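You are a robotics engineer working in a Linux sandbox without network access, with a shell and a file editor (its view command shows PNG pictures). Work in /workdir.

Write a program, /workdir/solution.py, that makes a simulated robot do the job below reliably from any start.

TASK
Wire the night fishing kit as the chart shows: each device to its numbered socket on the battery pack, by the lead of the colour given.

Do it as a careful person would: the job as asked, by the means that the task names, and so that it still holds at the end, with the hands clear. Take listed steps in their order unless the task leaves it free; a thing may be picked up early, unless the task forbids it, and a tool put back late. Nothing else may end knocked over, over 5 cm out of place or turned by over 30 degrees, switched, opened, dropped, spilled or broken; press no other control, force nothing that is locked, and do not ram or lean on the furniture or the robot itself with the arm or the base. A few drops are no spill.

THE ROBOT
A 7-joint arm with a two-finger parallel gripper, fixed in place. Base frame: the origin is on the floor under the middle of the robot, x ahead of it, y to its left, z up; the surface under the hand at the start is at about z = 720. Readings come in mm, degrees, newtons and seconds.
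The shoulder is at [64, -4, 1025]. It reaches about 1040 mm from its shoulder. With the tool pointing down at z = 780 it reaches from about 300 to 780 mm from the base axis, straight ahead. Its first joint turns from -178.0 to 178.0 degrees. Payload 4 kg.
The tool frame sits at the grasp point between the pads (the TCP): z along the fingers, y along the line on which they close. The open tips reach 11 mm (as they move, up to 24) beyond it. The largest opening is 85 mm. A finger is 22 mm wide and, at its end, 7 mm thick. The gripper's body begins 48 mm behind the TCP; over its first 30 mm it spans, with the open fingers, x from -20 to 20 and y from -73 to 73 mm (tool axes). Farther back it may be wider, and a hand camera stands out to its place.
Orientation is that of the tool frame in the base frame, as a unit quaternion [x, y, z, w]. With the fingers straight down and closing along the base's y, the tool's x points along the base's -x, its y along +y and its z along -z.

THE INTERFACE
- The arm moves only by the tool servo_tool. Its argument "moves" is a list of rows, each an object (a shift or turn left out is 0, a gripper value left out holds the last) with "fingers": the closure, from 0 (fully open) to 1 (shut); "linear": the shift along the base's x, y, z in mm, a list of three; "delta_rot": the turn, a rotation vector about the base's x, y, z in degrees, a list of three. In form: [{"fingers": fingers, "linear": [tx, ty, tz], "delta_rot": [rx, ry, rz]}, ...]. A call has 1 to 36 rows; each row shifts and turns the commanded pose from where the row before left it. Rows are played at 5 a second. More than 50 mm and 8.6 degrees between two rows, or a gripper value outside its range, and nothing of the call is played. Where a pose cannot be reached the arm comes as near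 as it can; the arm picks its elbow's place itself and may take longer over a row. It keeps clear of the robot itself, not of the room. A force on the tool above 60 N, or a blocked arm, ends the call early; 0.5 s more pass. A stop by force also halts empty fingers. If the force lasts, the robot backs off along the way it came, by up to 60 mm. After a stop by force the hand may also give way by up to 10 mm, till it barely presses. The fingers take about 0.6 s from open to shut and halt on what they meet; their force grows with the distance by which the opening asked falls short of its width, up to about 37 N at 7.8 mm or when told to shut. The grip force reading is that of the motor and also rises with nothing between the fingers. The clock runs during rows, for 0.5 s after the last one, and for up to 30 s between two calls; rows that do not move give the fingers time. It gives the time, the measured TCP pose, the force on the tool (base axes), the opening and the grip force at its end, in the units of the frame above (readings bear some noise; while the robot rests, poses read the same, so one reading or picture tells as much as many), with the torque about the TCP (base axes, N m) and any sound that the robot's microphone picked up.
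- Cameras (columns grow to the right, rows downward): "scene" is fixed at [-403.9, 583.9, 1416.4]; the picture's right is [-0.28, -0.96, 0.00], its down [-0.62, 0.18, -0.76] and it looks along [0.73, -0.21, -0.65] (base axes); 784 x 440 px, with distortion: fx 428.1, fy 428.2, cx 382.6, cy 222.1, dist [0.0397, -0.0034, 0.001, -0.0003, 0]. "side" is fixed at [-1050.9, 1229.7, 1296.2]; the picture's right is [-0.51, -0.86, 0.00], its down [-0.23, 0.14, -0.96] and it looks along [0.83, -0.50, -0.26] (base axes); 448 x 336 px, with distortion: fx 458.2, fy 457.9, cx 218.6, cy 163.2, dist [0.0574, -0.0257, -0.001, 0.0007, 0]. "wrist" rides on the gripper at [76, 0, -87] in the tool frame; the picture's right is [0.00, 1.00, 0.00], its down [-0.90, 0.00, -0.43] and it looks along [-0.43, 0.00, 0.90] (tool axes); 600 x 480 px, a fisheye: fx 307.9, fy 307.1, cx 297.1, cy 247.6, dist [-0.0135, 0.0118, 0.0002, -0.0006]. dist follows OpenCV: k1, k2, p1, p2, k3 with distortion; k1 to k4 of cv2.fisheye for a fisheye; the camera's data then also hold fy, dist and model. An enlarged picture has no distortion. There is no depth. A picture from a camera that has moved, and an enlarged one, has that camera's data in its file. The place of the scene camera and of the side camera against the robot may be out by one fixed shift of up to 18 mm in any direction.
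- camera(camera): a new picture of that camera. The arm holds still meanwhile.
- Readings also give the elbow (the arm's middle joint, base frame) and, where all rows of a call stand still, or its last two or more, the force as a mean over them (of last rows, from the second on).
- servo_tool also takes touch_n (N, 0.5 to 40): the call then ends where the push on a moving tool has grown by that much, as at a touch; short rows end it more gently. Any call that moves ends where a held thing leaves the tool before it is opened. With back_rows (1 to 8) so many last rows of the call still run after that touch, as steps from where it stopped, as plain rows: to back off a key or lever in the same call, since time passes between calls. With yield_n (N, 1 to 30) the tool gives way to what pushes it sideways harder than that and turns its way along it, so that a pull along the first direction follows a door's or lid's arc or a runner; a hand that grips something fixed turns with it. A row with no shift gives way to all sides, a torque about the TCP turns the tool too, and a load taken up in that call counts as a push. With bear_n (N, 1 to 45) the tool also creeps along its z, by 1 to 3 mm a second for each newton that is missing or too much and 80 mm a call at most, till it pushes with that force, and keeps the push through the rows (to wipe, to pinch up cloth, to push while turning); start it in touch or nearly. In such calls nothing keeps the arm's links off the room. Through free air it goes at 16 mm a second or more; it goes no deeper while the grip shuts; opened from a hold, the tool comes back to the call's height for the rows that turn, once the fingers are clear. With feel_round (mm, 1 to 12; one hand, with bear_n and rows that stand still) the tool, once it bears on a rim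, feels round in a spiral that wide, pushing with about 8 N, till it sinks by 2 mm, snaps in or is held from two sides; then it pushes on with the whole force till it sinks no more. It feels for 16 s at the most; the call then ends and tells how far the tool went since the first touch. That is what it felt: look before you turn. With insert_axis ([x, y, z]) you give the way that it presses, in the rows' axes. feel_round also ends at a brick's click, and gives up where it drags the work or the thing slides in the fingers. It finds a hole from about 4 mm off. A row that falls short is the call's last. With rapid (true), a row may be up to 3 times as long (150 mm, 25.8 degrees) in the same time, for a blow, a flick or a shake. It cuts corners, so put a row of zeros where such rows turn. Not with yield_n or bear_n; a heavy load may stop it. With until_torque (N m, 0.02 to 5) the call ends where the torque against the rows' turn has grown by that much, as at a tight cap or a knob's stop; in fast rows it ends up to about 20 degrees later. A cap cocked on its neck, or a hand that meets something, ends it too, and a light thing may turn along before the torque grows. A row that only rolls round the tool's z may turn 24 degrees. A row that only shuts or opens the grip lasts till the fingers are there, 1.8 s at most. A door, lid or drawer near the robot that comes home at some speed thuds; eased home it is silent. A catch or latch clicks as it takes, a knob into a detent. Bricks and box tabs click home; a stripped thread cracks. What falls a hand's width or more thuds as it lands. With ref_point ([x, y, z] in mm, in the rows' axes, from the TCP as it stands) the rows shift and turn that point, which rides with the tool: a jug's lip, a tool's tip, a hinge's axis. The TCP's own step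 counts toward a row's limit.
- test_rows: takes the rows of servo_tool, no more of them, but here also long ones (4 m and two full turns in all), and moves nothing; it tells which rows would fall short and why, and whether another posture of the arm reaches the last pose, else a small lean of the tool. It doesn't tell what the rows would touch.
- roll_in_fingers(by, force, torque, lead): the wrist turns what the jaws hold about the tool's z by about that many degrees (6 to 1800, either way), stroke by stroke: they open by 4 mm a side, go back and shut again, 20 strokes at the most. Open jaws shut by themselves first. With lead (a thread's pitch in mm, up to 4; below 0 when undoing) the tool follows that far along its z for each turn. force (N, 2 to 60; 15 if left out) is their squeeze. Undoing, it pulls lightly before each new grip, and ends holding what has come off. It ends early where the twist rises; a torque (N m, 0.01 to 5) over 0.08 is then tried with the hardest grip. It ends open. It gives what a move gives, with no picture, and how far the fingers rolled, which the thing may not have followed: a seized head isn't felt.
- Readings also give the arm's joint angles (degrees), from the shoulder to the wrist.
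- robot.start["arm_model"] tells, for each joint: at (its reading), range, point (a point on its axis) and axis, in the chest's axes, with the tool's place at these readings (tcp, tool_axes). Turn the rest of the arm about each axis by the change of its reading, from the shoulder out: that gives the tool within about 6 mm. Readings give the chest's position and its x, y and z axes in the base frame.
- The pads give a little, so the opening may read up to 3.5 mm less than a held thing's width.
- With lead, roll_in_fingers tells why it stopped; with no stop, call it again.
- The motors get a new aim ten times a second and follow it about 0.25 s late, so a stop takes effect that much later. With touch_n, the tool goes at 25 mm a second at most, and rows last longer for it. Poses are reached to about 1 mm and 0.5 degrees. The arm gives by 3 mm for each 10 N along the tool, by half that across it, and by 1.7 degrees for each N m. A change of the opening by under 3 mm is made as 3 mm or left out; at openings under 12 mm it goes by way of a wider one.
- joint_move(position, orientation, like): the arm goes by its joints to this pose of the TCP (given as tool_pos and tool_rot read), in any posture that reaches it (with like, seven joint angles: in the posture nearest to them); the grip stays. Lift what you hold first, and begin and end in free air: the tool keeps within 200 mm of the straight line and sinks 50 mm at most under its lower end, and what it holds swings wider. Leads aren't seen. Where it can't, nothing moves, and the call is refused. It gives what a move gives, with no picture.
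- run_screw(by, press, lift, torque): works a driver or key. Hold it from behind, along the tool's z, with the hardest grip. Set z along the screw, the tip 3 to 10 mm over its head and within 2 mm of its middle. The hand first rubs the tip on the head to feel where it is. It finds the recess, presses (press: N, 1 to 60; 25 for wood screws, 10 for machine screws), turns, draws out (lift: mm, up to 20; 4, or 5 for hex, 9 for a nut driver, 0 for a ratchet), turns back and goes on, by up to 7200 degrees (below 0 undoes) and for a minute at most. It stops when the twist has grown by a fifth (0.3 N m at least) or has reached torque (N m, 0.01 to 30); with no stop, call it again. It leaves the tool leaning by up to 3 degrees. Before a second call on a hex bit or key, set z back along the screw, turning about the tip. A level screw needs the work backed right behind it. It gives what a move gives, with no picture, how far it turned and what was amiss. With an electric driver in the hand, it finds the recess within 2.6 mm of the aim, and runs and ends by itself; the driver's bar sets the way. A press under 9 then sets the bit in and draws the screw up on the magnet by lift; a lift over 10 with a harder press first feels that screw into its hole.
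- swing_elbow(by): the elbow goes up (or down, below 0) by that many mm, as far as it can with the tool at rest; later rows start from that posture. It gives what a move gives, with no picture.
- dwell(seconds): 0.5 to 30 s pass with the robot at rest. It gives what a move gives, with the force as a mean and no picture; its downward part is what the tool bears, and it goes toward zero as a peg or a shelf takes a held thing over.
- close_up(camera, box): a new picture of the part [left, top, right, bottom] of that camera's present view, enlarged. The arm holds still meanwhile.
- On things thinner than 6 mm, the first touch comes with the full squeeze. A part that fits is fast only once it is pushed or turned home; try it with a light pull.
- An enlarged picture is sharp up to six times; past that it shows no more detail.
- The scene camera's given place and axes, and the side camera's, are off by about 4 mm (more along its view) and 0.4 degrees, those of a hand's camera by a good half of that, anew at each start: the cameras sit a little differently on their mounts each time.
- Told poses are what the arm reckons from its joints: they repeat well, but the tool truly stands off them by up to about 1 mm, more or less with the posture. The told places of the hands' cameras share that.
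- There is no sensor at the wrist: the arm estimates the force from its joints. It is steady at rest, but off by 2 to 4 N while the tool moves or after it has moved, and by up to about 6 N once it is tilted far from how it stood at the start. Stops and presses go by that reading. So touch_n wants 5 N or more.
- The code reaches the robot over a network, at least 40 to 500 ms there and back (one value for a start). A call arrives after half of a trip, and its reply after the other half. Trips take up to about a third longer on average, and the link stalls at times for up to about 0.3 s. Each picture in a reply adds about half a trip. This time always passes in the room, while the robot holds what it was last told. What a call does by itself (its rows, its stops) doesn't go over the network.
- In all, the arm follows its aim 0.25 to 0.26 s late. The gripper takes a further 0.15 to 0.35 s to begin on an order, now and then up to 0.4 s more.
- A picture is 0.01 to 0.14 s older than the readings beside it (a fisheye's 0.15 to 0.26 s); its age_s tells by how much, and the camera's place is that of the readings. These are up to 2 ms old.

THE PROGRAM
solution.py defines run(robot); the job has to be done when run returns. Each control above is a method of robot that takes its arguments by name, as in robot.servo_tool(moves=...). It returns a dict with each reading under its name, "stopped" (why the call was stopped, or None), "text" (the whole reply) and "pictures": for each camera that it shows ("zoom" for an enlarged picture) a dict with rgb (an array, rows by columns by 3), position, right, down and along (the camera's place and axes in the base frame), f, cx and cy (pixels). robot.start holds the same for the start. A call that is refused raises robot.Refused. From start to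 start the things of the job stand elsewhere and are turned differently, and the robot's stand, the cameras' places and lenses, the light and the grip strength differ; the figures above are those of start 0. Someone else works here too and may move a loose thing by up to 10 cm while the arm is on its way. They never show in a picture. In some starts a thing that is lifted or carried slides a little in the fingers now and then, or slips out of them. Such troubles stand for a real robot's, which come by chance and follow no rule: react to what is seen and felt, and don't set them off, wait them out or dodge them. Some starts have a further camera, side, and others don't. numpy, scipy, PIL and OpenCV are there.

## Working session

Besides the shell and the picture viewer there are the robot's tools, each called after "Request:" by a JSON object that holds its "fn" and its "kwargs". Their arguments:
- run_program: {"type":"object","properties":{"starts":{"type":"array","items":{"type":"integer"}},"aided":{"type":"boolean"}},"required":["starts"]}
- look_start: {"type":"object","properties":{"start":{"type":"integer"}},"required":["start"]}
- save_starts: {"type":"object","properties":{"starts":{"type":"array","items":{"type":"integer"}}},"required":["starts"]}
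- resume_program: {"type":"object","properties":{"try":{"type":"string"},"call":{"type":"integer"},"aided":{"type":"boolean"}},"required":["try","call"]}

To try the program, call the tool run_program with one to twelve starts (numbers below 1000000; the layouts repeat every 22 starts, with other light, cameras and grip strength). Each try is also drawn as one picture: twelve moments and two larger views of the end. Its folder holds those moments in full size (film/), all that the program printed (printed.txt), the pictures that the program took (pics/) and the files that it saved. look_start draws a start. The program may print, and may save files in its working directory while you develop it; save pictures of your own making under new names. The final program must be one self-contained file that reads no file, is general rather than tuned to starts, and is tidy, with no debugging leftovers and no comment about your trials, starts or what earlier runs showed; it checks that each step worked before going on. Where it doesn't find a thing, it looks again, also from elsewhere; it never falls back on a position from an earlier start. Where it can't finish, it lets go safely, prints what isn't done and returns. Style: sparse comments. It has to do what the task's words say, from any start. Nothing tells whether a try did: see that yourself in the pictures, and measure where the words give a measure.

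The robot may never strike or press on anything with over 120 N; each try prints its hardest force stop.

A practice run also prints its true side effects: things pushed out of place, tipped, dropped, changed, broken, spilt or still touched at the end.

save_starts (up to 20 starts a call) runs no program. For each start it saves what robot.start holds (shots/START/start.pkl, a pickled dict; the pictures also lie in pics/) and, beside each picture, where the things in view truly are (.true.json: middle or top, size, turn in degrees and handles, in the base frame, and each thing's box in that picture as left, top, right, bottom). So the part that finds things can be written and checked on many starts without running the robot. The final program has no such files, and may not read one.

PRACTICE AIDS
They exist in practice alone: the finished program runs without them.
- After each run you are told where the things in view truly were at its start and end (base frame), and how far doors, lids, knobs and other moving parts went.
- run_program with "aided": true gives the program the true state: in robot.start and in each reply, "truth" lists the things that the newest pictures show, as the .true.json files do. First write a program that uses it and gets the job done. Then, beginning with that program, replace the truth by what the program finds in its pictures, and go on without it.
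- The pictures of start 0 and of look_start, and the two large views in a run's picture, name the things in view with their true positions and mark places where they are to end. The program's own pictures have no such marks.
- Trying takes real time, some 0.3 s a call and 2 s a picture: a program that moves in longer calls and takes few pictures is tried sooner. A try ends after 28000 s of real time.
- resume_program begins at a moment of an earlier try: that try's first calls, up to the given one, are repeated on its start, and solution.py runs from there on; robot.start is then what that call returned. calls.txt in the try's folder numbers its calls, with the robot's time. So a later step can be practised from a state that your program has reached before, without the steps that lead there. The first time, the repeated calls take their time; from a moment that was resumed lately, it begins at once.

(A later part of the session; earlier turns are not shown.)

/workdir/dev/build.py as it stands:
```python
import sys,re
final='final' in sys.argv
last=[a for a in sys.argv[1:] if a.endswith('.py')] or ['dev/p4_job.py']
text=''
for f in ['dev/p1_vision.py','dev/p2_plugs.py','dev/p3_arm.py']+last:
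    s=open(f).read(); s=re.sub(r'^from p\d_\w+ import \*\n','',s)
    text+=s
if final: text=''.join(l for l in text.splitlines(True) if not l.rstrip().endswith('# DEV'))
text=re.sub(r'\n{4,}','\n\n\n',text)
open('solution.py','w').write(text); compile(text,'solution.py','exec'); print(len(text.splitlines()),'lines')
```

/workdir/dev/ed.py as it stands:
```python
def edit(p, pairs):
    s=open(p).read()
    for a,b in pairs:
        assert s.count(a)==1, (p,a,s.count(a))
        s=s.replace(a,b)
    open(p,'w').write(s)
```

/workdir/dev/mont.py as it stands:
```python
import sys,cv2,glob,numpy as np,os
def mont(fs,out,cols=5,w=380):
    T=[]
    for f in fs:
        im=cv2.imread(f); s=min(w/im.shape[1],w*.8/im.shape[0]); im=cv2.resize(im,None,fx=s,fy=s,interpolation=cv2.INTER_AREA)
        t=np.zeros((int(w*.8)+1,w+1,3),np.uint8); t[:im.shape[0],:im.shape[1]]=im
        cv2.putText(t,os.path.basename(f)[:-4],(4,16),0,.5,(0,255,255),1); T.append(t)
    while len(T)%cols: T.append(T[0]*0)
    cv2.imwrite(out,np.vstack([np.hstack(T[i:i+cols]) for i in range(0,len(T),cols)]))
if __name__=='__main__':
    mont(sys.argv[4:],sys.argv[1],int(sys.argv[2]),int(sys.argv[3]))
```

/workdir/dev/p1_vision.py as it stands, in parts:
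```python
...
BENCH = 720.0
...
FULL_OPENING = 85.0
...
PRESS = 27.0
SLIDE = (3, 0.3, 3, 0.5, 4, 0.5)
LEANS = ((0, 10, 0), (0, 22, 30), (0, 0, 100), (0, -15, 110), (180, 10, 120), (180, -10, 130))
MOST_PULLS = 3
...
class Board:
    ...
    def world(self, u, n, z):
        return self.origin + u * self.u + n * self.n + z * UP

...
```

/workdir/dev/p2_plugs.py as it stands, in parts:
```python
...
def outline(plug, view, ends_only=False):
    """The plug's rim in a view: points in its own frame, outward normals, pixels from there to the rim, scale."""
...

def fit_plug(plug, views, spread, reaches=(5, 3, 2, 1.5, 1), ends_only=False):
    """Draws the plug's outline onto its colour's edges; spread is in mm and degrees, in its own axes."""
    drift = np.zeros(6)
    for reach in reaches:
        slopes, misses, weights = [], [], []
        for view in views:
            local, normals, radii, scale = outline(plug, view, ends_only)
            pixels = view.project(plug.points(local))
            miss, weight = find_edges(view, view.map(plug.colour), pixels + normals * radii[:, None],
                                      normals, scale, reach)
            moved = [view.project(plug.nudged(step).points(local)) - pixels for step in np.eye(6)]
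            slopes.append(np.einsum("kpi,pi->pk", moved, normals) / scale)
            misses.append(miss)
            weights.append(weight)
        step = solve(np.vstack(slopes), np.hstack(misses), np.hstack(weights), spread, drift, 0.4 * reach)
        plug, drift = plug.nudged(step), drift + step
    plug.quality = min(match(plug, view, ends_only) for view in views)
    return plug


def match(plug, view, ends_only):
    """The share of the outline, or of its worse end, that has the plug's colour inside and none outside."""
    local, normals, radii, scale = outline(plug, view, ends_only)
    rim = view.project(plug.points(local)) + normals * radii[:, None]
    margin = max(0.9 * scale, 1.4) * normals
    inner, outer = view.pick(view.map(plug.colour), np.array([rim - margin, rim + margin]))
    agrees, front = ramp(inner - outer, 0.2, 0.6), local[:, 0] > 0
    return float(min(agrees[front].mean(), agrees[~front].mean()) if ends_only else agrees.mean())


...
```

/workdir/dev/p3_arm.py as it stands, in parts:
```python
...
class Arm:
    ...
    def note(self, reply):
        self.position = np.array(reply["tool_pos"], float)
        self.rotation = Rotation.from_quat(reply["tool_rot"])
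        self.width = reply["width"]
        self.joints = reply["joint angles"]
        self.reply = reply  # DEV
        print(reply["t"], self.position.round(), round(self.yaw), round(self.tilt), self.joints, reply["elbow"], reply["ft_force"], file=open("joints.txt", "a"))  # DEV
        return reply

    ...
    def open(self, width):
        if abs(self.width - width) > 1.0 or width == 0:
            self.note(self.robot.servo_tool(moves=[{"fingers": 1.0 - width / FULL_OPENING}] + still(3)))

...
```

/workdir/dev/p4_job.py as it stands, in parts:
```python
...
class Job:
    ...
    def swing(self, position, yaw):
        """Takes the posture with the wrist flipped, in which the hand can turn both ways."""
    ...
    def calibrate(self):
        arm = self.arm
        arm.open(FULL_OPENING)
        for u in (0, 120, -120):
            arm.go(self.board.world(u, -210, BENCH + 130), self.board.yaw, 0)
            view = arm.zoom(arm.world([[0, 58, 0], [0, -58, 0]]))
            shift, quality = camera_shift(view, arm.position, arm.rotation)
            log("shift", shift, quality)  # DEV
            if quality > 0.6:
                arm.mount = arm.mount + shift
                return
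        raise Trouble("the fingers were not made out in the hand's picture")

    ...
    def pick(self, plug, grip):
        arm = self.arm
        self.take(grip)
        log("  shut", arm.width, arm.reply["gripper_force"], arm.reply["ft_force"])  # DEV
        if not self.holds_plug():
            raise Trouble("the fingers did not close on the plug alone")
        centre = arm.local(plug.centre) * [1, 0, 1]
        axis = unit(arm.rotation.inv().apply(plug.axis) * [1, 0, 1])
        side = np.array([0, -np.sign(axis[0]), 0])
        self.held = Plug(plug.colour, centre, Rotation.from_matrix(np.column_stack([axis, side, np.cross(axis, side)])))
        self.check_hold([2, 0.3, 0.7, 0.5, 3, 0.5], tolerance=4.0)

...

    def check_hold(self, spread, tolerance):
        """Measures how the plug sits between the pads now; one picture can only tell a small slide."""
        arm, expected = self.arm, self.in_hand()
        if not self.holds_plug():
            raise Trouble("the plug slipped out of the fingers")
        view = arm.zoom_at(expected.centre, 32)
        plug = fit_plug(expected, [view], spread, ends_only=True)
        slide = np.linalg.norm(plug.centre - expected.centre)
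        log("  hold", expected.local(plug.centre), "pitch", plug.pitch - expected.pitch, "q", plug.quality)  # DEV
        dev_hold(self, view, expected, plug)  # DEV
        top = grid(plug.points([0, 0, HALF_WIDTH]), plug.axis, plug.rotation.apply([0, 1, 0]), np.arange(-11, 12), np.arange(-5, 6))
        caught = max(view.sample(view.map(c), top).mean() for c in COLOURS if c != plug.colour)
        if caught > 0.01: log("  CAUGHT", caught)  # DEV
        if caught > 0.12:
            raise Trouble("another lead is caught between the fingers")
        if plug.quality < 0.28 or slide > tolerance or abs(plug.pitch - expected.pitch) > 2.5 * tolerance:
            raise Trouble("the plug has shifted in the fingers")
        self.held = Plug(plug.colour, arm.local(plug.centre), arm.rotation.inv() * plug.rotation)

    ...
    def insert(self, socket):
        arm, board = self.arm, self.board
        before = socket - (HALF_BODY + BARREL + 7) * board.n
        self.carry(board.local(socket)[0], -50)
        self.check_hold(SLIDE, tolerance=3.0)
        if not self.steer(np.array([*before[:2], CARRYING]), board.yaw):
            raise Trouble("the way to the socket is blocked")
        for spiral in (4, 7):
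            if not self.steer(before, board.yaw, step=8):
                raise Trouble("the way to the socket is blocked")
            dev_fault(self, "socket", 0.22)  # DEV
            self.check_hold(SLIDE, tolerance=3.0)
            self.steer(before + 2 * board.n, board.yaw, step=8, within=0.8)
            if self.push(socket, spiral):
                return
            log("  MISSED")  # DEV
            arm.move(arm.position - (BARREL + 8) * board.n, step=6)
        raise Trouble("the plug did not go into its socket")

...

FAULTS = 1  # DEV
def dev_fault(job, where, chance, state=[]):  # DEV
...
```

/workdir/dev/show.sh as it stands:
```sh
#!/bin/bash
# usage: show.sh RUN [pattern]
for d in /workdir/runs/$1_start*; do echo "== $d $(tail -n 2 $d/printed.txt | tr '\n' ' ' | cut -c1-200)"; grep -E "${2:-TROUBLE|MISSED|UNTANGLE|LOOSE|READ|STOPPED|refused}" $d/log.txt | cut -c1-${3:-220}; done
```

```bash
cd /workdir; bash dev/show.sh 021 'FAULT|TROUBLE|MISSED|UNTANGLE|LOOSE|READ|STOPPED|CAUGHT|FELL|MOVE' 130
```

```text
== /workdir/runs/021_start14 All four leads are plugged in as the chart shows. t 943.1 {'red': 1, 'green': 0, 'blue': 3, 'white': 2} 
MOVE white [ 36.4 -54.9 726.5] -> [ 24.4  -0.  771.3]
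MOVE blue [-137.1 -111.1  726.5] -> [-277.8   -0.   771.6]
MOVE blue [  -2.7 -118.   726.5] -> [-19.6   0.  771. ]
FAULT drop carry
TROUBLE the plug slipped out of the fingers
MOVE blue [-39.  -64.7 726.5] -> [-19.6   0.  771. ]
FAULT drop socket
TROUBLE the plug slipped out of the fingers
MOVE red [258.3 -83.6 726.5] -> [-165.9    0.   771.1]
MOVE white [177.1 -82.3 726.5] -> [277.8   0.  771.1]
FAULT drop carry
TROUBLE the plug slipped out of the fingers
MOVE red [ 129.2 -200.4  726.5] -> [ 68.5  -0.  771.1]
FAULT slide carry [ 2.5 -0.   2.9 -0.   5.3 -0. ]
FAULT slide carry [ 1.9  0.  -2.7 -0.   9.9  0. ]
  MISSED
  MISSED
TROUBLE the plug did not go into its socket
MOVE green [-300.   -47.5  726.5] -> [167.6   0.  771. ]
MOVE red [  92.  -111.8  726.5] -> [ 68.5  -0.  771.1]
MOVE green [-124.9 -183.6  726.5] -> [-63.6  -0.  771.2]
UNTANGLE white [256.8 -23.4 726.5] grip [224.6 -71.6 744.6] -28.94 -> [ 183.5 -184.3  744.6] 10
MOVE white [ 215.2 -136.2  726.5] -> [277.8   0.  771.1]
UNTANGLE blue [-36.5 -23.  726.5] grip [-140.7 -151.3  744.6] -62.02 -> [-291.1 -205.9  744.6] 10
MOVE blue [-162.9 -104.5  726.5] -> [-19.6   0.  771. ]
== /workdir/runs/021_start16 All four leads are plugged in as the chart shows. t 942.5 {'red': 2, 'green': 1, 'blue': 1, 'white': 1} 
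MOVE white [-95.2 -54.  726.5] -> [ 24.8  -0.  770.5]
FAULT drop carry
TROUBLE the plug slipped out of the fingers
MOVE white [ 20.2 -50.2 726.5] -> [ 24.8  -0.  770.5]
MOVE red [ 117.4 -118.1  726.5] -> [-165.7   -0.   770.3]
FAULT drop socket
TROUBLE the plug slipped out of the fingers
MOVE red [ 128.4 -172.1  726.5] -> [ 68.8   0.  770.5]
FAULT drop socket
TROUBLE the plug slipped out of the fingers
MOVE red [-163.4  -28.1  726.5] -> [-165.7   -0.   770.3]
MOVE green [-124.6 -165.8  726.5] -> [167.9  -0.  770.6]
FAULT drop socket
TROUBLE the plug slipped out of the fingers
MOVE green [170.4 -25.4 726.5] -> [167.9  -0.  770.6]
  FELL SHORT [ 1.7 37.1  1.1] 0.94 [67.1, 70.1, 103.2, 66.4, -76.0, 117.0, -175.5] ['out of reach, approached as far as the arm ca
MOVE blue [-139.4  -89.8  726.5] -> [-277.9    0.   770.2]
MOVE white [ 51.  -79.6 726.5] -> [277.9  -0.  770.5]
MOVE blue [  6.1 -85.9 726.5] -> [-19.4  -0.  770.4]
FAULT drop carry
TROUBLE the plug slipped out of the fingers
MOVE blue [-22.  -42.1 726.5] -> [-19.4  -0.  770.4]
MOVE red [ 76.5 -73.6 726.5] -> [ 68.8   0.  770.5]
MOVE green [ -85.6 -188.4  726.5] -> [-63.4   0.  770.4]
== /workdir/runs/021_start20 All four leads are plugged in as the chart shows. t 679.8 {'red': 0, 'green': 1, 'blue': 0, 'white': 0} 
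MOVE white [ 46.  -71.8 726.5] -> [ 24.6  -0.  770.9]
MOVE blue [-62.1 -48.3 726.5] -> [-277.6    0.   771.4]
MOVE red [141.9 -56.2 726.5] -> [-165.5    0.   771.1]
MOVE green [-215.4  -69.7  726.5] -> [167.5  -0.  771. ]
FAULT drop carry
TROUBLE the plug slipped out of the fingers
MOVE green [163.5 -38.1 726.5] -> [167.5  -0.  771. ]
MOVE green [-145.3 -167.6  726.5] -> [-63.5  -0.  770.8]
MOVE blue [ -56.7 -177.7  726.5] -> [-19.5  -0.  770.7]
MOVE red [ 156.9 -149.3  726.5] -> [ 68.6  -0.  770.9]
MOVE white [186.2 -67.4 726.5] -> [277.6  -0.  770.9]
== /workdir/runs/021_start5 All four leads are plugged in as the chart shows. t 1024.0 {'red': 3, 'green': 1, 'blue': 1, 'white': 2} 
MOVE blue [ 82.2 -65.7 726.5] -> [-18.6  -0.  771.7]
FAULT drop carry
TROUBLE the plug slipped out of the fingers
MOVE white [166.5 -90.6 726.5] -> [277.4   0.  772.4]
FAULT drop carry
TROUBLE the plug slipped out of the fingers
MOVE white [275.8 -43.3 726.5] -> [277.4   0.  772.4]
  CAUGHT 0.01
TROUBLE the plug has shifted in the fingers
MOVE blue [ -9.1 -43.1 726.5] -> [-18.6  -0.  771.7]
FAULT slide socket [ 0.5  0.  -2.2  0.   3.9  0. ]
MOVE green [-213.2 -124.4  726.5] -> [168.   -0.  772.2]
MOVE blue [-63.6 -83.4 726.5] -> [-277.4   -0.   771. ]
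MOVE white [ 288.  -114.7  726.5] -> [277.4   0.  772.4]
MOVE red [254.  -81.6 726.5] -> [-164.7    0.   771.3]
FAULT drop carry
TROUBLE the plug slipped out of the fingers
MOVE red [ 242.  -183.7  726.5] -> [ 69.2   0.  771.9]
TROUBLE the plug has shifted in the fingers
MOVE white [  47.1 -111.5  726.5] -> [ 25.3   0.  772. ]
UNTANGLE green [-110.1 -184.9  726.5] grip [ -42.9 -193.3  744.6] 73.84 -> [  56.6 -184.1  744.6] 10
MOVE green [  -9.3 -172.2  726.5] -> [-62.6   0.  771.8]
MOVE red [ -90.5 -196.1  726.5] -> [-164.7    0.   771.3]
FAULT slide carry [ 0.5 -0.  -3.3  0.   1.3  0. ]
UNTANGLE red [ 121.7 -119.5  726.5] grip [ -11.4 -155.1  744.6] 94.9 -> [-174.2 -231.9  744.6] 10
MOVE red [ -48.1 -185.6  726.5] -> [ 69.2   0.  771.9]
```

```bash
cd /workdir; grep -v "seated" runs/021_start5/log.txt | grep -B9 "shifted" | cut -c1-130; grep -v "seated\|pic" runs/021_start16/log.txt | grep -B14 -A3 "FELL" | cut -c1-170; awk '{j=$0; sub(/^[^]]*\][^[]*\[/,"",j); split(j,a,", "); if (a[3]>20 && !p) {p=NR} L[NR]=$0} END{for(i=p-8;i<p+14;i++) print substr(L[i],1,140)}' runs/021_start16/joints.txt
```

```text
  down [-0.3  0.1 -0.5] [-1.2, -1.1, 0.7]
  shut 13.3 30.8 [-0.9, -1.3, 0.7]
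  hold [-0. -0.  0.] pitch 0.13 q 1.0
    pic 6
  CAUGHT 0.01
  hold [ 0.2  0.  -0.1] pitch -0.13 q 0.89
    pic 7
  hold [ 0. -0. -0.] pitch 0.03 q 0.09
    pic 8
TROUBLE the plug has shifted in the fingers
--
SURVEY t 567.5 {'g': '-X', 'b': 'XX', 'w': '-X', 'r': '--'} ['g(-112,-189,84,q0.66)', 'w(45,-111,32,q0.98)', 'r(242,-184,-88,q0.77
MOVE red [ 242.  -183.7  726.5] -> [ 69.2   0.  771.9]
  seen [ 244.8 -183.7  725.6] yaw -84.24 pitch -0.89 q 0.88
    pic 27
  grip [-7.2  0.  24. ] tilt 9.99 w 25 cost 40 True
  down [ 0.2 -0.1  0.7] [-0.6, -0.4, 1.4]
  shut 13.3 30.7 [-0.2, -1.3, 2.6]
  hold [ 4.  -0.   0.6] pitch 1.65 q 0.91
    pic 28
TROUBLE the plug has shifted in the fingers
  hold [ 0.1 -0.   0. ] pitch 0.2 q 1.0
FAULT drop socket
TROUBLE the plug slipped out of the fingers
SURVEY t 449.5 {'g': '--', 'b': '--', 'w': 'X-', 'r': '-X'} ['g(170,-25,-27,q1.00)', 'g(-157,-168,86,q1.00)', 'b(-139,-90,2,q1.00)', 'b(5,-90,1,q0.81)', 'w(51,-81,12,q1.0
MOVE green [170.4 -25.4 726.5] -> [167.9  -0.  770.6]
  seen [169.7 -25.2 726.5] yaw -25.36 pitch -2.34 q 1.0
  grip [-20.5   0.   21.1] tilt 21.97 w 25 cost 48 True
  down [-0.6  0.2 -0.3] [2.5, 1.4, 1.3]
  shut 12.8 41.6 [3.2, 0.3, -2.1]
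  hold [0.5 0.  0.1] pitch -0.45 q 0.72
  hold [0.5 0.  0.2] pitch -0.59 q 0.99
  hold [-0.  -0.  -0.2] pitch 0.06 q 0.94
  PUSH ['touch_n'] [-3.7  0.5 -0.3] tilt 23.07 [2.3, -0.8, -2.8] ['t: 492.2', 'stopped in row 11: the force on the tool changed b']
  PUSH ['touch_n'] [ 2.2  0.2 -1.1] tilt 22.73 [-0.7, 3.4, -0.9] ['t: 496.4', 'heard: snap', 'stopped in row 16: the force on the tool changed b']
  FELL SHORT [ 1.7 37.1  1.1] 0.94 [67.1, 70.1, 103.2, 66.4, -76.0, 117.0, -175.5] ['out of reach, approached as far as the arm can: row 1 (row 1: joint 6, 7 at its end (
jump 0 [-20.2, 12.1, -40.2, 105.1, -171.4, -65.7, -22.9]
SURVEY t 532.0 {'g': '-X', 'b': '--', 'w': 'X-', 'r': '-X'} ['g(-158,-169,87,q1.00)', 'b(-139,-90,2,q1.00)', 'b(5,-90,1,q0.78)', 'w(51,-80,13,q0.97)', 'r(66,-29,-36,q1.00
MOVE blue [-139.4  -89.8  726.5] -> [-277.9    0.   770.2]








0.0 [ 524. -146. 1033.] 0 0 [8.0, 28.2, 42.3, 77.8, -18.8, 81.0, -146.3] [262.0, 21.0, 1393.0] [0.0, 0.0, 0.0]
10.2 [ 405.   88. 1000.] 1 0 [-17.1, 12.6, -37.7, 104.1, -171.7, -65.9, -22.6] [142.1, -32.0, 1435.9] [2.1, -0.3, 0.6]
12.3 [365.  87. 850.] 1 0 [-9.0, 23.3, -31.7, 125.6, -159.5, -36.1, -36.8] [221.0, -32.0, 1411.9] [2.8, 1.4, -0.4]
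14.6 [365.  88. 954.] 0 0 [-17.3, 11.3, -38.7, 115.2, -171.5, -56.6, -25.5] [132.9, -29.9, 1437.9] [0.9, 0.6, 0.4]
17.0 [489. 318. 955.] 1 -8 [15.7, 45.0, -39.3, 65.8, -158.9, -82.9, -50.2] [346.1, 73.0, 1325.1] [1.0, -1.9, -0.1]
19.8 [490.  87. 955.] 1 -8 [-15.1, 34.4, -42.3, 86.4, -160.0, -75.5, -29.1] [284.1, -67.9, 1374.0] [-0.4, 0.1, -1.9]
22.7 [ 492. -142.  954.] 0 -8 [-40.5, 35.7, -40.3, 83.6, -156.7, -77.3, -2.4] [240.1, -162.1, 1369.0] [-0.1, -0.3, 0.5]
26.5 [ 521. -162.  868.] 0 25 [-53.8, 31.7, -38.4, 117.3, -144.1, -16.2, -9.2] [183.0, -179.1, 1385.2] [1.3, -0.6, -1.1]
29.0 [520. -42. 868.] 0 25 [-24.2, 24.7, -22.0, 123.9, -141.3, -10.4, -30.8] [216.2, -77.0, 1408.1] [1.6, 1.0, -2.5]
31.4 [519.  79. 868.] 0 25 [11.2, 23.3, -2.6, 123.7, -142.0, -10.7, -49.5] [224.0, 26.9, 1411.1] [3.4, 0.6, -3.0]
33.8 [520. 198. 868.] 0 25 [32.0, 27.3, 1.6, 115.4, -142.1, -19.2, -64.7] [226.9, 98.1, 1399.0] [2.5, -1.4, -2.0]
36.1 [520. 318. 868.] 0 25 [44.3, 34.3, 0.7, 101.2, -145.8, -30.5, -71.4] [232.9, 162.1, 1372.1] [2.6, -2.0, -3.0]
40.3 [ 563.  103. 1046.] 0 48 [38.4, 5.5, 19.5, 122.0, -118.3, -14.5, -75.5] [97.0, 21.9, 1443.2] [3.5, 0.2, -4.0]
44.5 [485. 311. 955.] 0 -8 [20.3, 41.3, -26.7, 67.9, -167.8, -80.5, -44.6] [321.1, 89.7, 1343.1] [2.1, -0.6, 0.0]
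```

```bash
cd /workdir; awk '$1>445 && $1<533' runs/021_start16/joints.txt | cut -c1-140; R=runs/021_start5; python3 dev/mont.py v/m.png 4 440 $R/hold07.jpg $R/hold08.jpg $R/hold27.jpg $R/hold28.jpg
```

```text
446.7 [485. 152. 955.] 0 -8 [-12.4, 40.0, -53.9, 83.9, -153.0, -78.5, -43.5] [318.0, -65.1, 1351.0] [-1.1, 1.0, -1.6]
449.5 [486. 381. 955.] 0 -8 [20.7, 52.2, -48.0, 55.7, -150.8, -88.8, -58.6] [371.0, 109.9, 1286.1] [0.3, 0.3, -1.8]
455.7 [607. -90. 955.] 0 -8 [-28.3, 51.7, -49.7, 58.1, -144.7, -91.9, -12.4] [343.8, -162.1, 1290.1] [-0.1, -0.6, -2.1]
458.5 [607. -89. 956.] 0 -8 [-28.3, 51.6, -49.9, 58.0, -144.8, -91.9, -12.3] [343.8, -162.1, 1290.1] [0.6, 1.3, 1.8]
461.1 [ 502. -130.  953.] -26 22 [-51.0, 20.3, -48.5, 113.1, -142.1, -37.5, -46.1] [142.9, -114.8, 1420.9] [3.1, 0.0, -3.3]
463.1 [ 502. -129.  838.] -26 22 [-31.8, 30.0, -25.5, 122.8, -111.8, -19.6, -77.9] [234.0, -115.0, 1391.2] [1.8, 0.7, -1.2]
465.7 [525. -80. 807.] -26 22 [-18.3, 34.7, -18.8, 121.5, -102.0, -19.0, -94.9] [284.0, -80.1, 1371.9] [1.7, 0.8, -1.5]
468.3 [525. -80. 807.] -26 22 [-19.2, 34.8, -19.6, 121.1, -103.7, -19.1, -92.9] [283.1, -84.0, 1372.1] [0.8, 0.3, -0.7]
471.2 [526. -79. 764.] -26 22 [-14.5, 40.5, -13.6, 122.8, -76.4, -16.6, -121.1] [322.0, -74.1, 1345.8] [2.8, -0.5, -1.6]
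473.5 [525. -79. 747.] -26 22 [-16.6, 43.6, -16.5, 123.0, -69.3, -19.6, -127.5] [334.9, -87.9, 1331.2] [2.5, 1.4, 1.3]
475.5 [526. -79. 748.] -26 22 [-15.6, 43.4, -15.3, 122.6, -71.4, -18.9, -125.7] [335.9, -83.3, 1332.1] [3.2, 0.3, -2.1]
480.2 [525. -79. 821.] -26 22 [-19.5, 32.7, -20.0, 121.2, -107.7, -19.4, -89.3] [271.0, -80.9, 1379.9] [2.1, 0.4, -2.3]
482.4 [498. -87. 821.] 0 23 [-34.2, 31.7, -25.3, 126.9, -100.6, -7.4, -62.7] [237.9, -127.9, 1384.1] [1.5, 0.6, -2.8]
484.9 [516. -86. 820.] 0 23 [-37.0, 34.4, -30.7, 123.5, -106.5, -11.7, -57.1] [244.1, -145.9, 1374.1] [-0.1, 0.0, -0.6]
487.3 [516. -86. 791.] 0 23 [-33.6, 38.1, -26.5, 124.8, -75.3, -10.6, -87.8] [270.8, -147.1, 1358.0] [1.8, -0.2, -1.7]
489.2 [518. -86. 791.] 0 23 [-33.0, 38.0, -25.8, 124.4, -76.2, -10.2, -87.0] [272.0, -145.1, 1358.1] [1.5, -0.8, -2.7]
492.2 [529. -86. 791.] 0 23 [-27.7, 37.2, -18.7, 122.7, -79.4, -5.4, -85.0] [280.9, -123.1, 1360.9] [2.3, -0.8, -2.8]
496.4 [535. -86. 790.] -1 23 [-15.5, 35.9, -2.1, 121.7, -83.6, 4.4, -83.9] [295.9, -71.0, 1366.0] [-0.7, 3.4, -0.9]
498.8 [535. -86. 790.] -1 23 [-15.5, 35.9, -2.2, 121.7, -83.7, 4.4, -83.8] [295.9, -71.0, 1366.0] [1.6, -0.7, -2.9]
500.9 [519. -86. 833.] 0 23 [-3.4, 28.6, 14.4, 124.1, -67.7, 13.2, -100.6] [262.3, -17.1, 1393.0] [1.4, -1.6, -2.1]
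502.9 [519. -86. 955.] 0 23 [20.4, 16.1, 43.2, 115.6, -33.4, 34.4, -135.7] [176.1, 35.0, 1427.9] [2.1, -2.5, -2.4]
505.5 [519. -86. 955.] 0 23 [20.4, 16.0, 43.1, 115.6, -33.4, 34.4, -135.7] [174.9, 34.9, 1427.9] [2.1, -2.5, -2.6]
507.9 [485. -78. 954.] 0 -8 [19.4, 32.2, 46.6, 90.0, -20.5, 75.7, -149.7] [277.0, 69.0, 1377.9] [1.2, 0.5, 0.4]
510.7 [484. 152. 955.] 0 -8 [51.7, 37.9, 58.1, 86.8, -31.5, 81.4, -170.3] [230.0, 201.0, 1352.9] [1.4, -0.7, -0.2]
513.5 [485. 342. 955.] 0 -8 [66.6, 70.1, 103.1, 65.8, -75.8, 117.5, -175.4] [230.1, 360.0, 1162.0] [1.1, 0.4, 0.3]
514.5 [484. 343. 955.] 0 -8 [66.7, 70.1, 103.1, 65.8, -75.8, 117.5, -175.5] [230.1, 360.0, 1162.0] [1.1, -0.2, 0.8]
515.5 [484. 345. 954.] 0 -7 [67.1, 70.1, 103.2, 66.4, -76.0, 117.0, -175.5] [227.1, 361.1, 1162.0] [0.3, -0.7, -1.7]
528.9 [ 400.   82. 1000.] 0 0 [-20.2, 12.1, -40.2, 105.1, -171.4, -65.7, -22.9] [137.1, -36.1, 1437.1] [1.0, -0.1, -0.7]
532.0 [486. 382. 955.] 0 -8 [23.9, 49.9, -38.4, 55.6, -158.1, -87.2, -54.8] [355.1, 123.1, 1299.0] [0.6, -1.2, -0.3]
```

View /workdir/v/m.png

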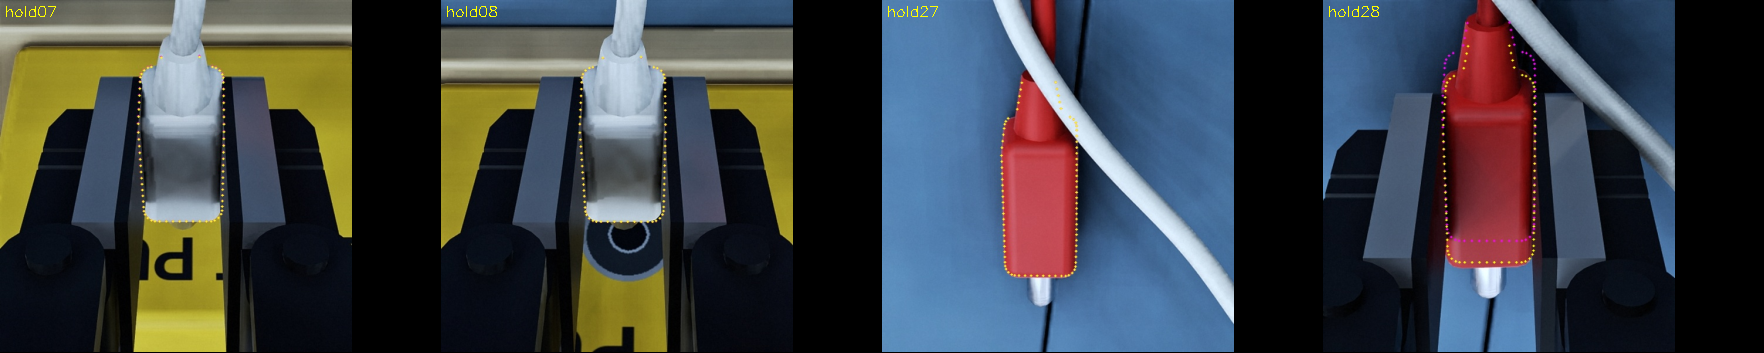

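```bash
cd /workdir; cat > /tmp/e7.py <<'EOF'
import sys,re; sys.path.insert(0,'dev')
from ed import edit
edit('dev/p2_plugs.py',[
("""def fit_plug(plug, views, spread, reaches=(5, 3, 2, 1.5, 1), ends_only=False):
    \"\"\"Draws the plug's outline onto its colour's edges; spread is in mm and degrees, in its own axes.\"\"\"
""","""def fit_plug(plug, views, spread, reaches=(5, 3, 2, 1.5, 1), ends=None):
    \"\"\"Draws the plug's outline onto its colour's edges; spread is in mm and degrees, in its own axes.

    With ends, a function that makes one score of two, only the plug's two ends count.
    \"\"\"
"""),
("""            local, normals, radii, scale = outline(plug, view, ends_only)
            pixels""","""            local, normals, radii, scale = outline(plug, view, bool(ends))
            pixels"""),
("min(match(plug, view, ends_only) for","min(match(plug, view, ends) for"),
('''def match(plug, view, ends_only):
    """The share of the outline, or of its worse end, that has the plug's colour inside and none outside."""
    local, normals, radii, scale = outline(plug, view, ends_only)''','''def match(plug, view, ends):
    """The share of the outline that has the plug's colour inside and none outside."""
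    local, normals, radii, scale = outline(plug, view, bool(ends))'''),
("float(min(agrees[front].mean(), agrees[~front].mean()) if ends_only else agrees.mean())","float(ends([agrees[front].mean(), agrees[~front].mean()]) if ends else agrees.mean())"),
])
edit('dev/p4_job.py',[
("self.check_hold([2, 0.3, 0.7, 0.5, 3, 0.5], tolerance=4.0)","self.check_hold([2, 0.3, 0.7, 0.5, 3, 0.5], tolerance=4.0, ends=min)"),
("def check_hold(self, spread, tolerance):","def check_hold(self, spread=(3, 0.3, 3, 0.5, 4, 0.5), tolerance=3.0, ends=np.mean):"),
("spread, ends_only=True)","spread, ends=ends)"),
("plug.quality < 0.28 or","plug.quality < 0.35 or"),
("        self.check_hold(SLIDE, tolerance=3.0)\n        if not","        self.check_hold()\n        if not"),
("            self.check_hold(SLIDE, tolerance=3.0)\n","            self.check_hold()\n"),
("FAULTS = 1  # DEV","FAULTS = 0  # DEV"),
("""        arm.open(FULL_OPENING)
        side = 1 if board.local(arm.position)[0] > 0 else -1
        views = []
        for u in (230""","""        arm.open(FULL_OPENING)
        if not arm.flipped:
            self.swing(board.world(0, -170, BENCH + 280), board.yaw)
        side = 1 if board.local(arm.position)[0] > 0 else -1
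        views = []
        for u in (230"""),
])
edit('dev/p1_vision.py',[("SLIDE = (3, 0.3, 3, 0.5, 4, 0.5)\n","")])
edit('dev/p3_arm.py',[('        self.joints = reply["joint angles"]\n','        self.flipped = reply["joint angles"][5] < 0\n'),("round(self.tilt), self.joints,",'round(self.tilt), reply["joint angles"],')])
EOF
python3 /tmp/e7.py; python3 dev/build.py; grep -h "^jump" runs/0[12]*/log.txt | awk '{print $1,$2,($2=="refused")?$3:""}' | sort | uniq -c; sed -n 200,370p dev/p1_vision.py
```

```text
1380 lines
     39 jump 0 
                others = np.delete(self.rgb, channel, -1).max(-1)
                m = ramp(np.log((self.rgb[..., channel] + 8) / (others + 8)), low, high)
            elif kind == "white":
                m = (ramp(abs(tint[..., 0] + 0.08), 0.36, 0.18) * ramp(abs(tint[..., 1]), 0.15, 0.08)
                     * ramp(tint[..., 2] - min(bench[2], BENCH_TINT[2]), -0.15, 0.2))
            elif kind == "wood":
                m = (ramp(warm, 0.7, 0.85) * ramp(warm, 1.9, 1.6)
                     * ramp(bright, -0.6, -0.3) * ramp(green, -0.12, -0.04))
            else:
                m = ramp(abs(warm), 0.4, 0.25) * ramp(abs(green), 0.2, 0.1) * ramp(bright, -1.2, -0.8)
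            self.maps[kind] = m.astype(np.float32)
        return self.maps[kind]


def find_board(views, yaws, step):
    """The middle of the long wooden edge that has bench in front of it."""
    reach = np.arange(-700.0, 700.0, step)
    depth = np.arange(300.0, 950.0, step)
    best = (0.0, None)
    for yaw in yaws:
        points = grid(UP * (BENCH + 8), heading(yaw - 90), heading(yaw), reach, depth)
        edge = 0.0
        for view in views:
            pixels = view.project(points)
            bench = cv2.blur(view.pick(view.map("bench"), pixels), (1, int(24 / step)))
            wood = cv2.blur(view.pick(view.map("wood"), pixels), (1, int(12 / step)))
            edge = np.maximum(edge, np.roll(bench, int(22 / step), 0) * wood)
        score = cv2.blur(edge, (int(BOARD_LENGTH / step), 1), borderType=cv2.BORDER_CONSTANT)
        row, col = np.unravel_index(score.argmax(), score.shape)
        if score[row, col] > best[0]:
            best = (score[row, col], Board(points[row, col] * [1, 1, 0] + heading(yaw) * (BOARD_LIP - 4), yaw))
    return best


def find_rings(view, centre, board, half_width, half_height, least, step=0.3):
    """The sockets' printed rings, as points on the upright plane through centre."""
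    span = np.arange(-9.0, 9.01, step)
    radius = np.hypot(*np.meshgrid(span, span))
    pattern = (np.exp(-((radius - 3.65) / 0.7) ** 2) + np.exp(-((radius - 8.5) / 0.8) ** 2)
               + 0.2 * (radius > 3.3))
    disc = (radius <= 9.0).astype(np.float32)
    pattern = (pattern - pattern[disc > 0].mean()) * disc
    pattern = (pattern / np.linalg.norm(pattern)).astype(np.float32)
    points = grid(centre, board.u, UP, np.arange(-half_width, half_width, step),
                  np.arange(-half_height, half_height, step))
    pixels = view.project(points)
    face = view.pick(view.grey, pixels)
    total, squares = cv2.filter2D(face, -1, disc), cv2.filter2D(face * face, -1, disc)
    spread = np.sqrt(np.maximum(squares - total * total / disc.sum(), 0) + 16 * disc.sum())
    score = cv2.filter2D(face, -1, pattern) / spread
    whole = cv2.erode(view.inside(pixels).astype(np.uint8), disc.astype(np.uint8),
                      borderType=cv2.BORDER_CONSTANT, borderValue=0)
    rings = []
    for row, col in peaks(score * whole, least, 15 / step):
        right, up = vertex(*score[row, col - 1:col + 2]), vertex(*score[row - 1:row + 2, col])
        rings.append(points[row, col] + step * (right * board.u + up * UP))
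    return rings


def locate_sockets(views, board):
    """Triangulates the rings, which lie in one upright plane. Gives its frame and the sockets."""
    middle = board.world(0, 0, BENCH + 50)
    groups = []
    for view in views:
        for ring in find_rings(view, middle, board, 400, 30, 0.5):
            near = [g for g in groups if np.linalg.norm(g[0][0] - ring) < 18]
            if near:
                near[0].append((ring, view))
            else:
                groups.append([(ring, view)])
    crossings = []
    for group in (g for g in groups if len(g) > 1):
        rays = [unit(ring - view.position) for ring, view in group]
        across = [np.eye(3) - np.outer(ray, ray) for ray in rays]
        crossings.append(np.linalg.solve(sum(across), sum(a @ g[1].position for a, g in zip(across, group))))
    if len(crossings) < 4:
        return board, []
    u, n, z = board.local(crossings).T
    slope, offset = np.polyfit(u, n, 1)
    board = Board(board.world(0, offset, 0), board.yaw + np.degrees(np.arctan(slope)))
    sockets = []
    for group in groups:
        hits = [view.position + (ring - view.position) * board.local(view.position)[1]
                / ((view.position - ring) @ board.n) for ring, view in group]
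        sockets.append(np.mean(hits, 0))
    sockets = sorted((s for s in sockets if abs(s[2] - np.median(z)) < 4), key=lambda s: s @ board.u)
    return board, sockets


def lettering(patch):
    """The print in a grey patch, cut out and brought to one size; None if there is none."""
    if patch.size == 0:
        return None
    ink = abs(patch - np.median(patch))
    ink = np.maximum(ink - np.percentile(ink, 10, axis=1, keepdims=True), 0)
    ink /= np.percentile(ink, 97) + 1e-6
    count, _, stats, _ = cv2.connectedComponentsWithStats((ink > 0.5).astype(np.uint8))
    height, width = patch.shape
    boxes = [(x, y, x + w, y + h) for x, y, w, h, _ in stats[1:count]
             if x > 0 and y > 0 and x + w < width and y + h < height and h > 0.2 * height]
    if not boxes:
        return None
    (left, top, _, _), (_, _, right, bottom) = np.min(boxes, 0), np.max(boxes, 0)
    word = cv2.resize(np.minimum(ink[top:bottom, left:right], 1), (128, 24), interpolation=cv2.INTER_AREA)
    word = cv2.GaussianBlur(word, (0, 0), 1.5)
    return unit((word - word.mean()).ravel())


def read_chart(view, board):
    """The chart's rows, from the top: the number's picture, the lead's colour, the device name's picture."""
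    slope = UP * np.cos(np.radians(CHART_LEAN)) + board.n * np.sin(np.radians(CHART_LEAN))
    steps = np.arange(-260.0, 260.0, 0.5)
    sheet = view.sample(view.rgb, grid(board.world(0, 280, BENCH + 140), board.u, -slope, steps, steps))
    grey = sheet.mean(-1)
    bars = {}
    for colour, channel in (("red", 0), ("green", 1), ("blue", 2)):
        strong = sheet[..., channel] > 1.45 * np.delete(sheet, channel, -1).max(-1) + 10
        count, _, stats, centres = cv2.connectedComponentsWithStats(strong.astype(np.uint8))
        flat = [i for i in range(1, count) if 200 < stats[i, 2] < 600 and 8 < stats[i, 4] / stats[i, 2] < 36]
        if not flat:
            raise Trouble(f"no {colour} line is seen on the chart")
        i = max(flat, key=lambda i: stats[i, 4])
        bars[colour] = (centres[i, 1], stats[i, 0], stats[i, 0] + stats[i, 2])
    heights = sorted(bar[0] for bar in bars.values())
    pitch = np.diff(heights).min()
    _, left, right = np.median(list(bars.values()), 0)

    def cell(y, start, end, half):
        x0, x1 = (int(left + t * (right - left)) for t in (start, end))
        return grey[max(int(y - half * pitch), 0):int(y + half * pitch), max(x0, 0):x1]

    gaps = [(a + b) / 2 for a, b in zip(heights, heights[1:]) if b - a > 1.5 * pitch]
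    ends = [heights[0] - pitch, heights[-1] + pitch]
    bars["white"] = (max(gaps or ends, key=lambda y: np.median(cell(y, 0.1, 0.9, 0.1))
                         - np.median(cell(y, -0.25, -0.03, 0.3))),)
    rows = sorted((bar[0] - 0.22 * pitch, colour) for colour, bar in bars.items())
    return [(lettering(cell(y, -0.24, -0.03, 0.52)), colour, lettering(cell(y, 1.02, 1.765, 0.38)))
            for y, colour in rows]


def label_above(socket, views, board, half_width):
    view = min(views, key=lambda v: abs((v.position - socket) @ board.u))
    points = grid(socket, board.u, UP, np.arange(-half_width, half_width, 0.3), np.arange(35.0, 10.5, -0.3))
    return lettering(view.sample(view.grey, points))


def pair_up(printed, labels):
    """For each of the chart's words, the index of the label that reads the same."""
    if any(word is None for word in printed + labels):
        raise Trouble("a word on the chart or the board could not be made out")
    likeness = np.array(printed) @ np.array(labels).T
    rows = np.arange(len(printed))
    ranked = sorted(itertools.permutations(rows), key=lambda order: -likeness[rows, order].sum())
    log("margin", likeness[rows, ranked[0]].min(), likeness[rows, ranked[0]].sum() - likeness[rows, ranked[1]].sum())  # DEV
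    if likeness[rows, ranked[0]].sum() - likeness[rows, ranked[1]].sum() < 0.15:
        raise Trouble("the chart's words do not match the labels clearly")
    return ranked[0]


def wiring(chart, sockets, views, board):
    """For each lead's colour, its socket on the battery pack and the one on its device."""
    first = min(range(len(sockets) - 3), key=lambda i: np.linalg.norm(sockets[i + 3] - sockets[i]))
    pack, devices = sockets[first:first + 4], sockets[:first] + sockets[first + 4:]
    numbers = pair_up([row[0] for row in chart], [label_above(s, views, board, 16) for s in pack])
    names = pair_up([row[2] for row in chart], [label_above(s, views, board, 47) for s in devices])
    return {row[1]: [pack[i], devices[j]] for row, i, j in zip(chart, numbers, names)}
```

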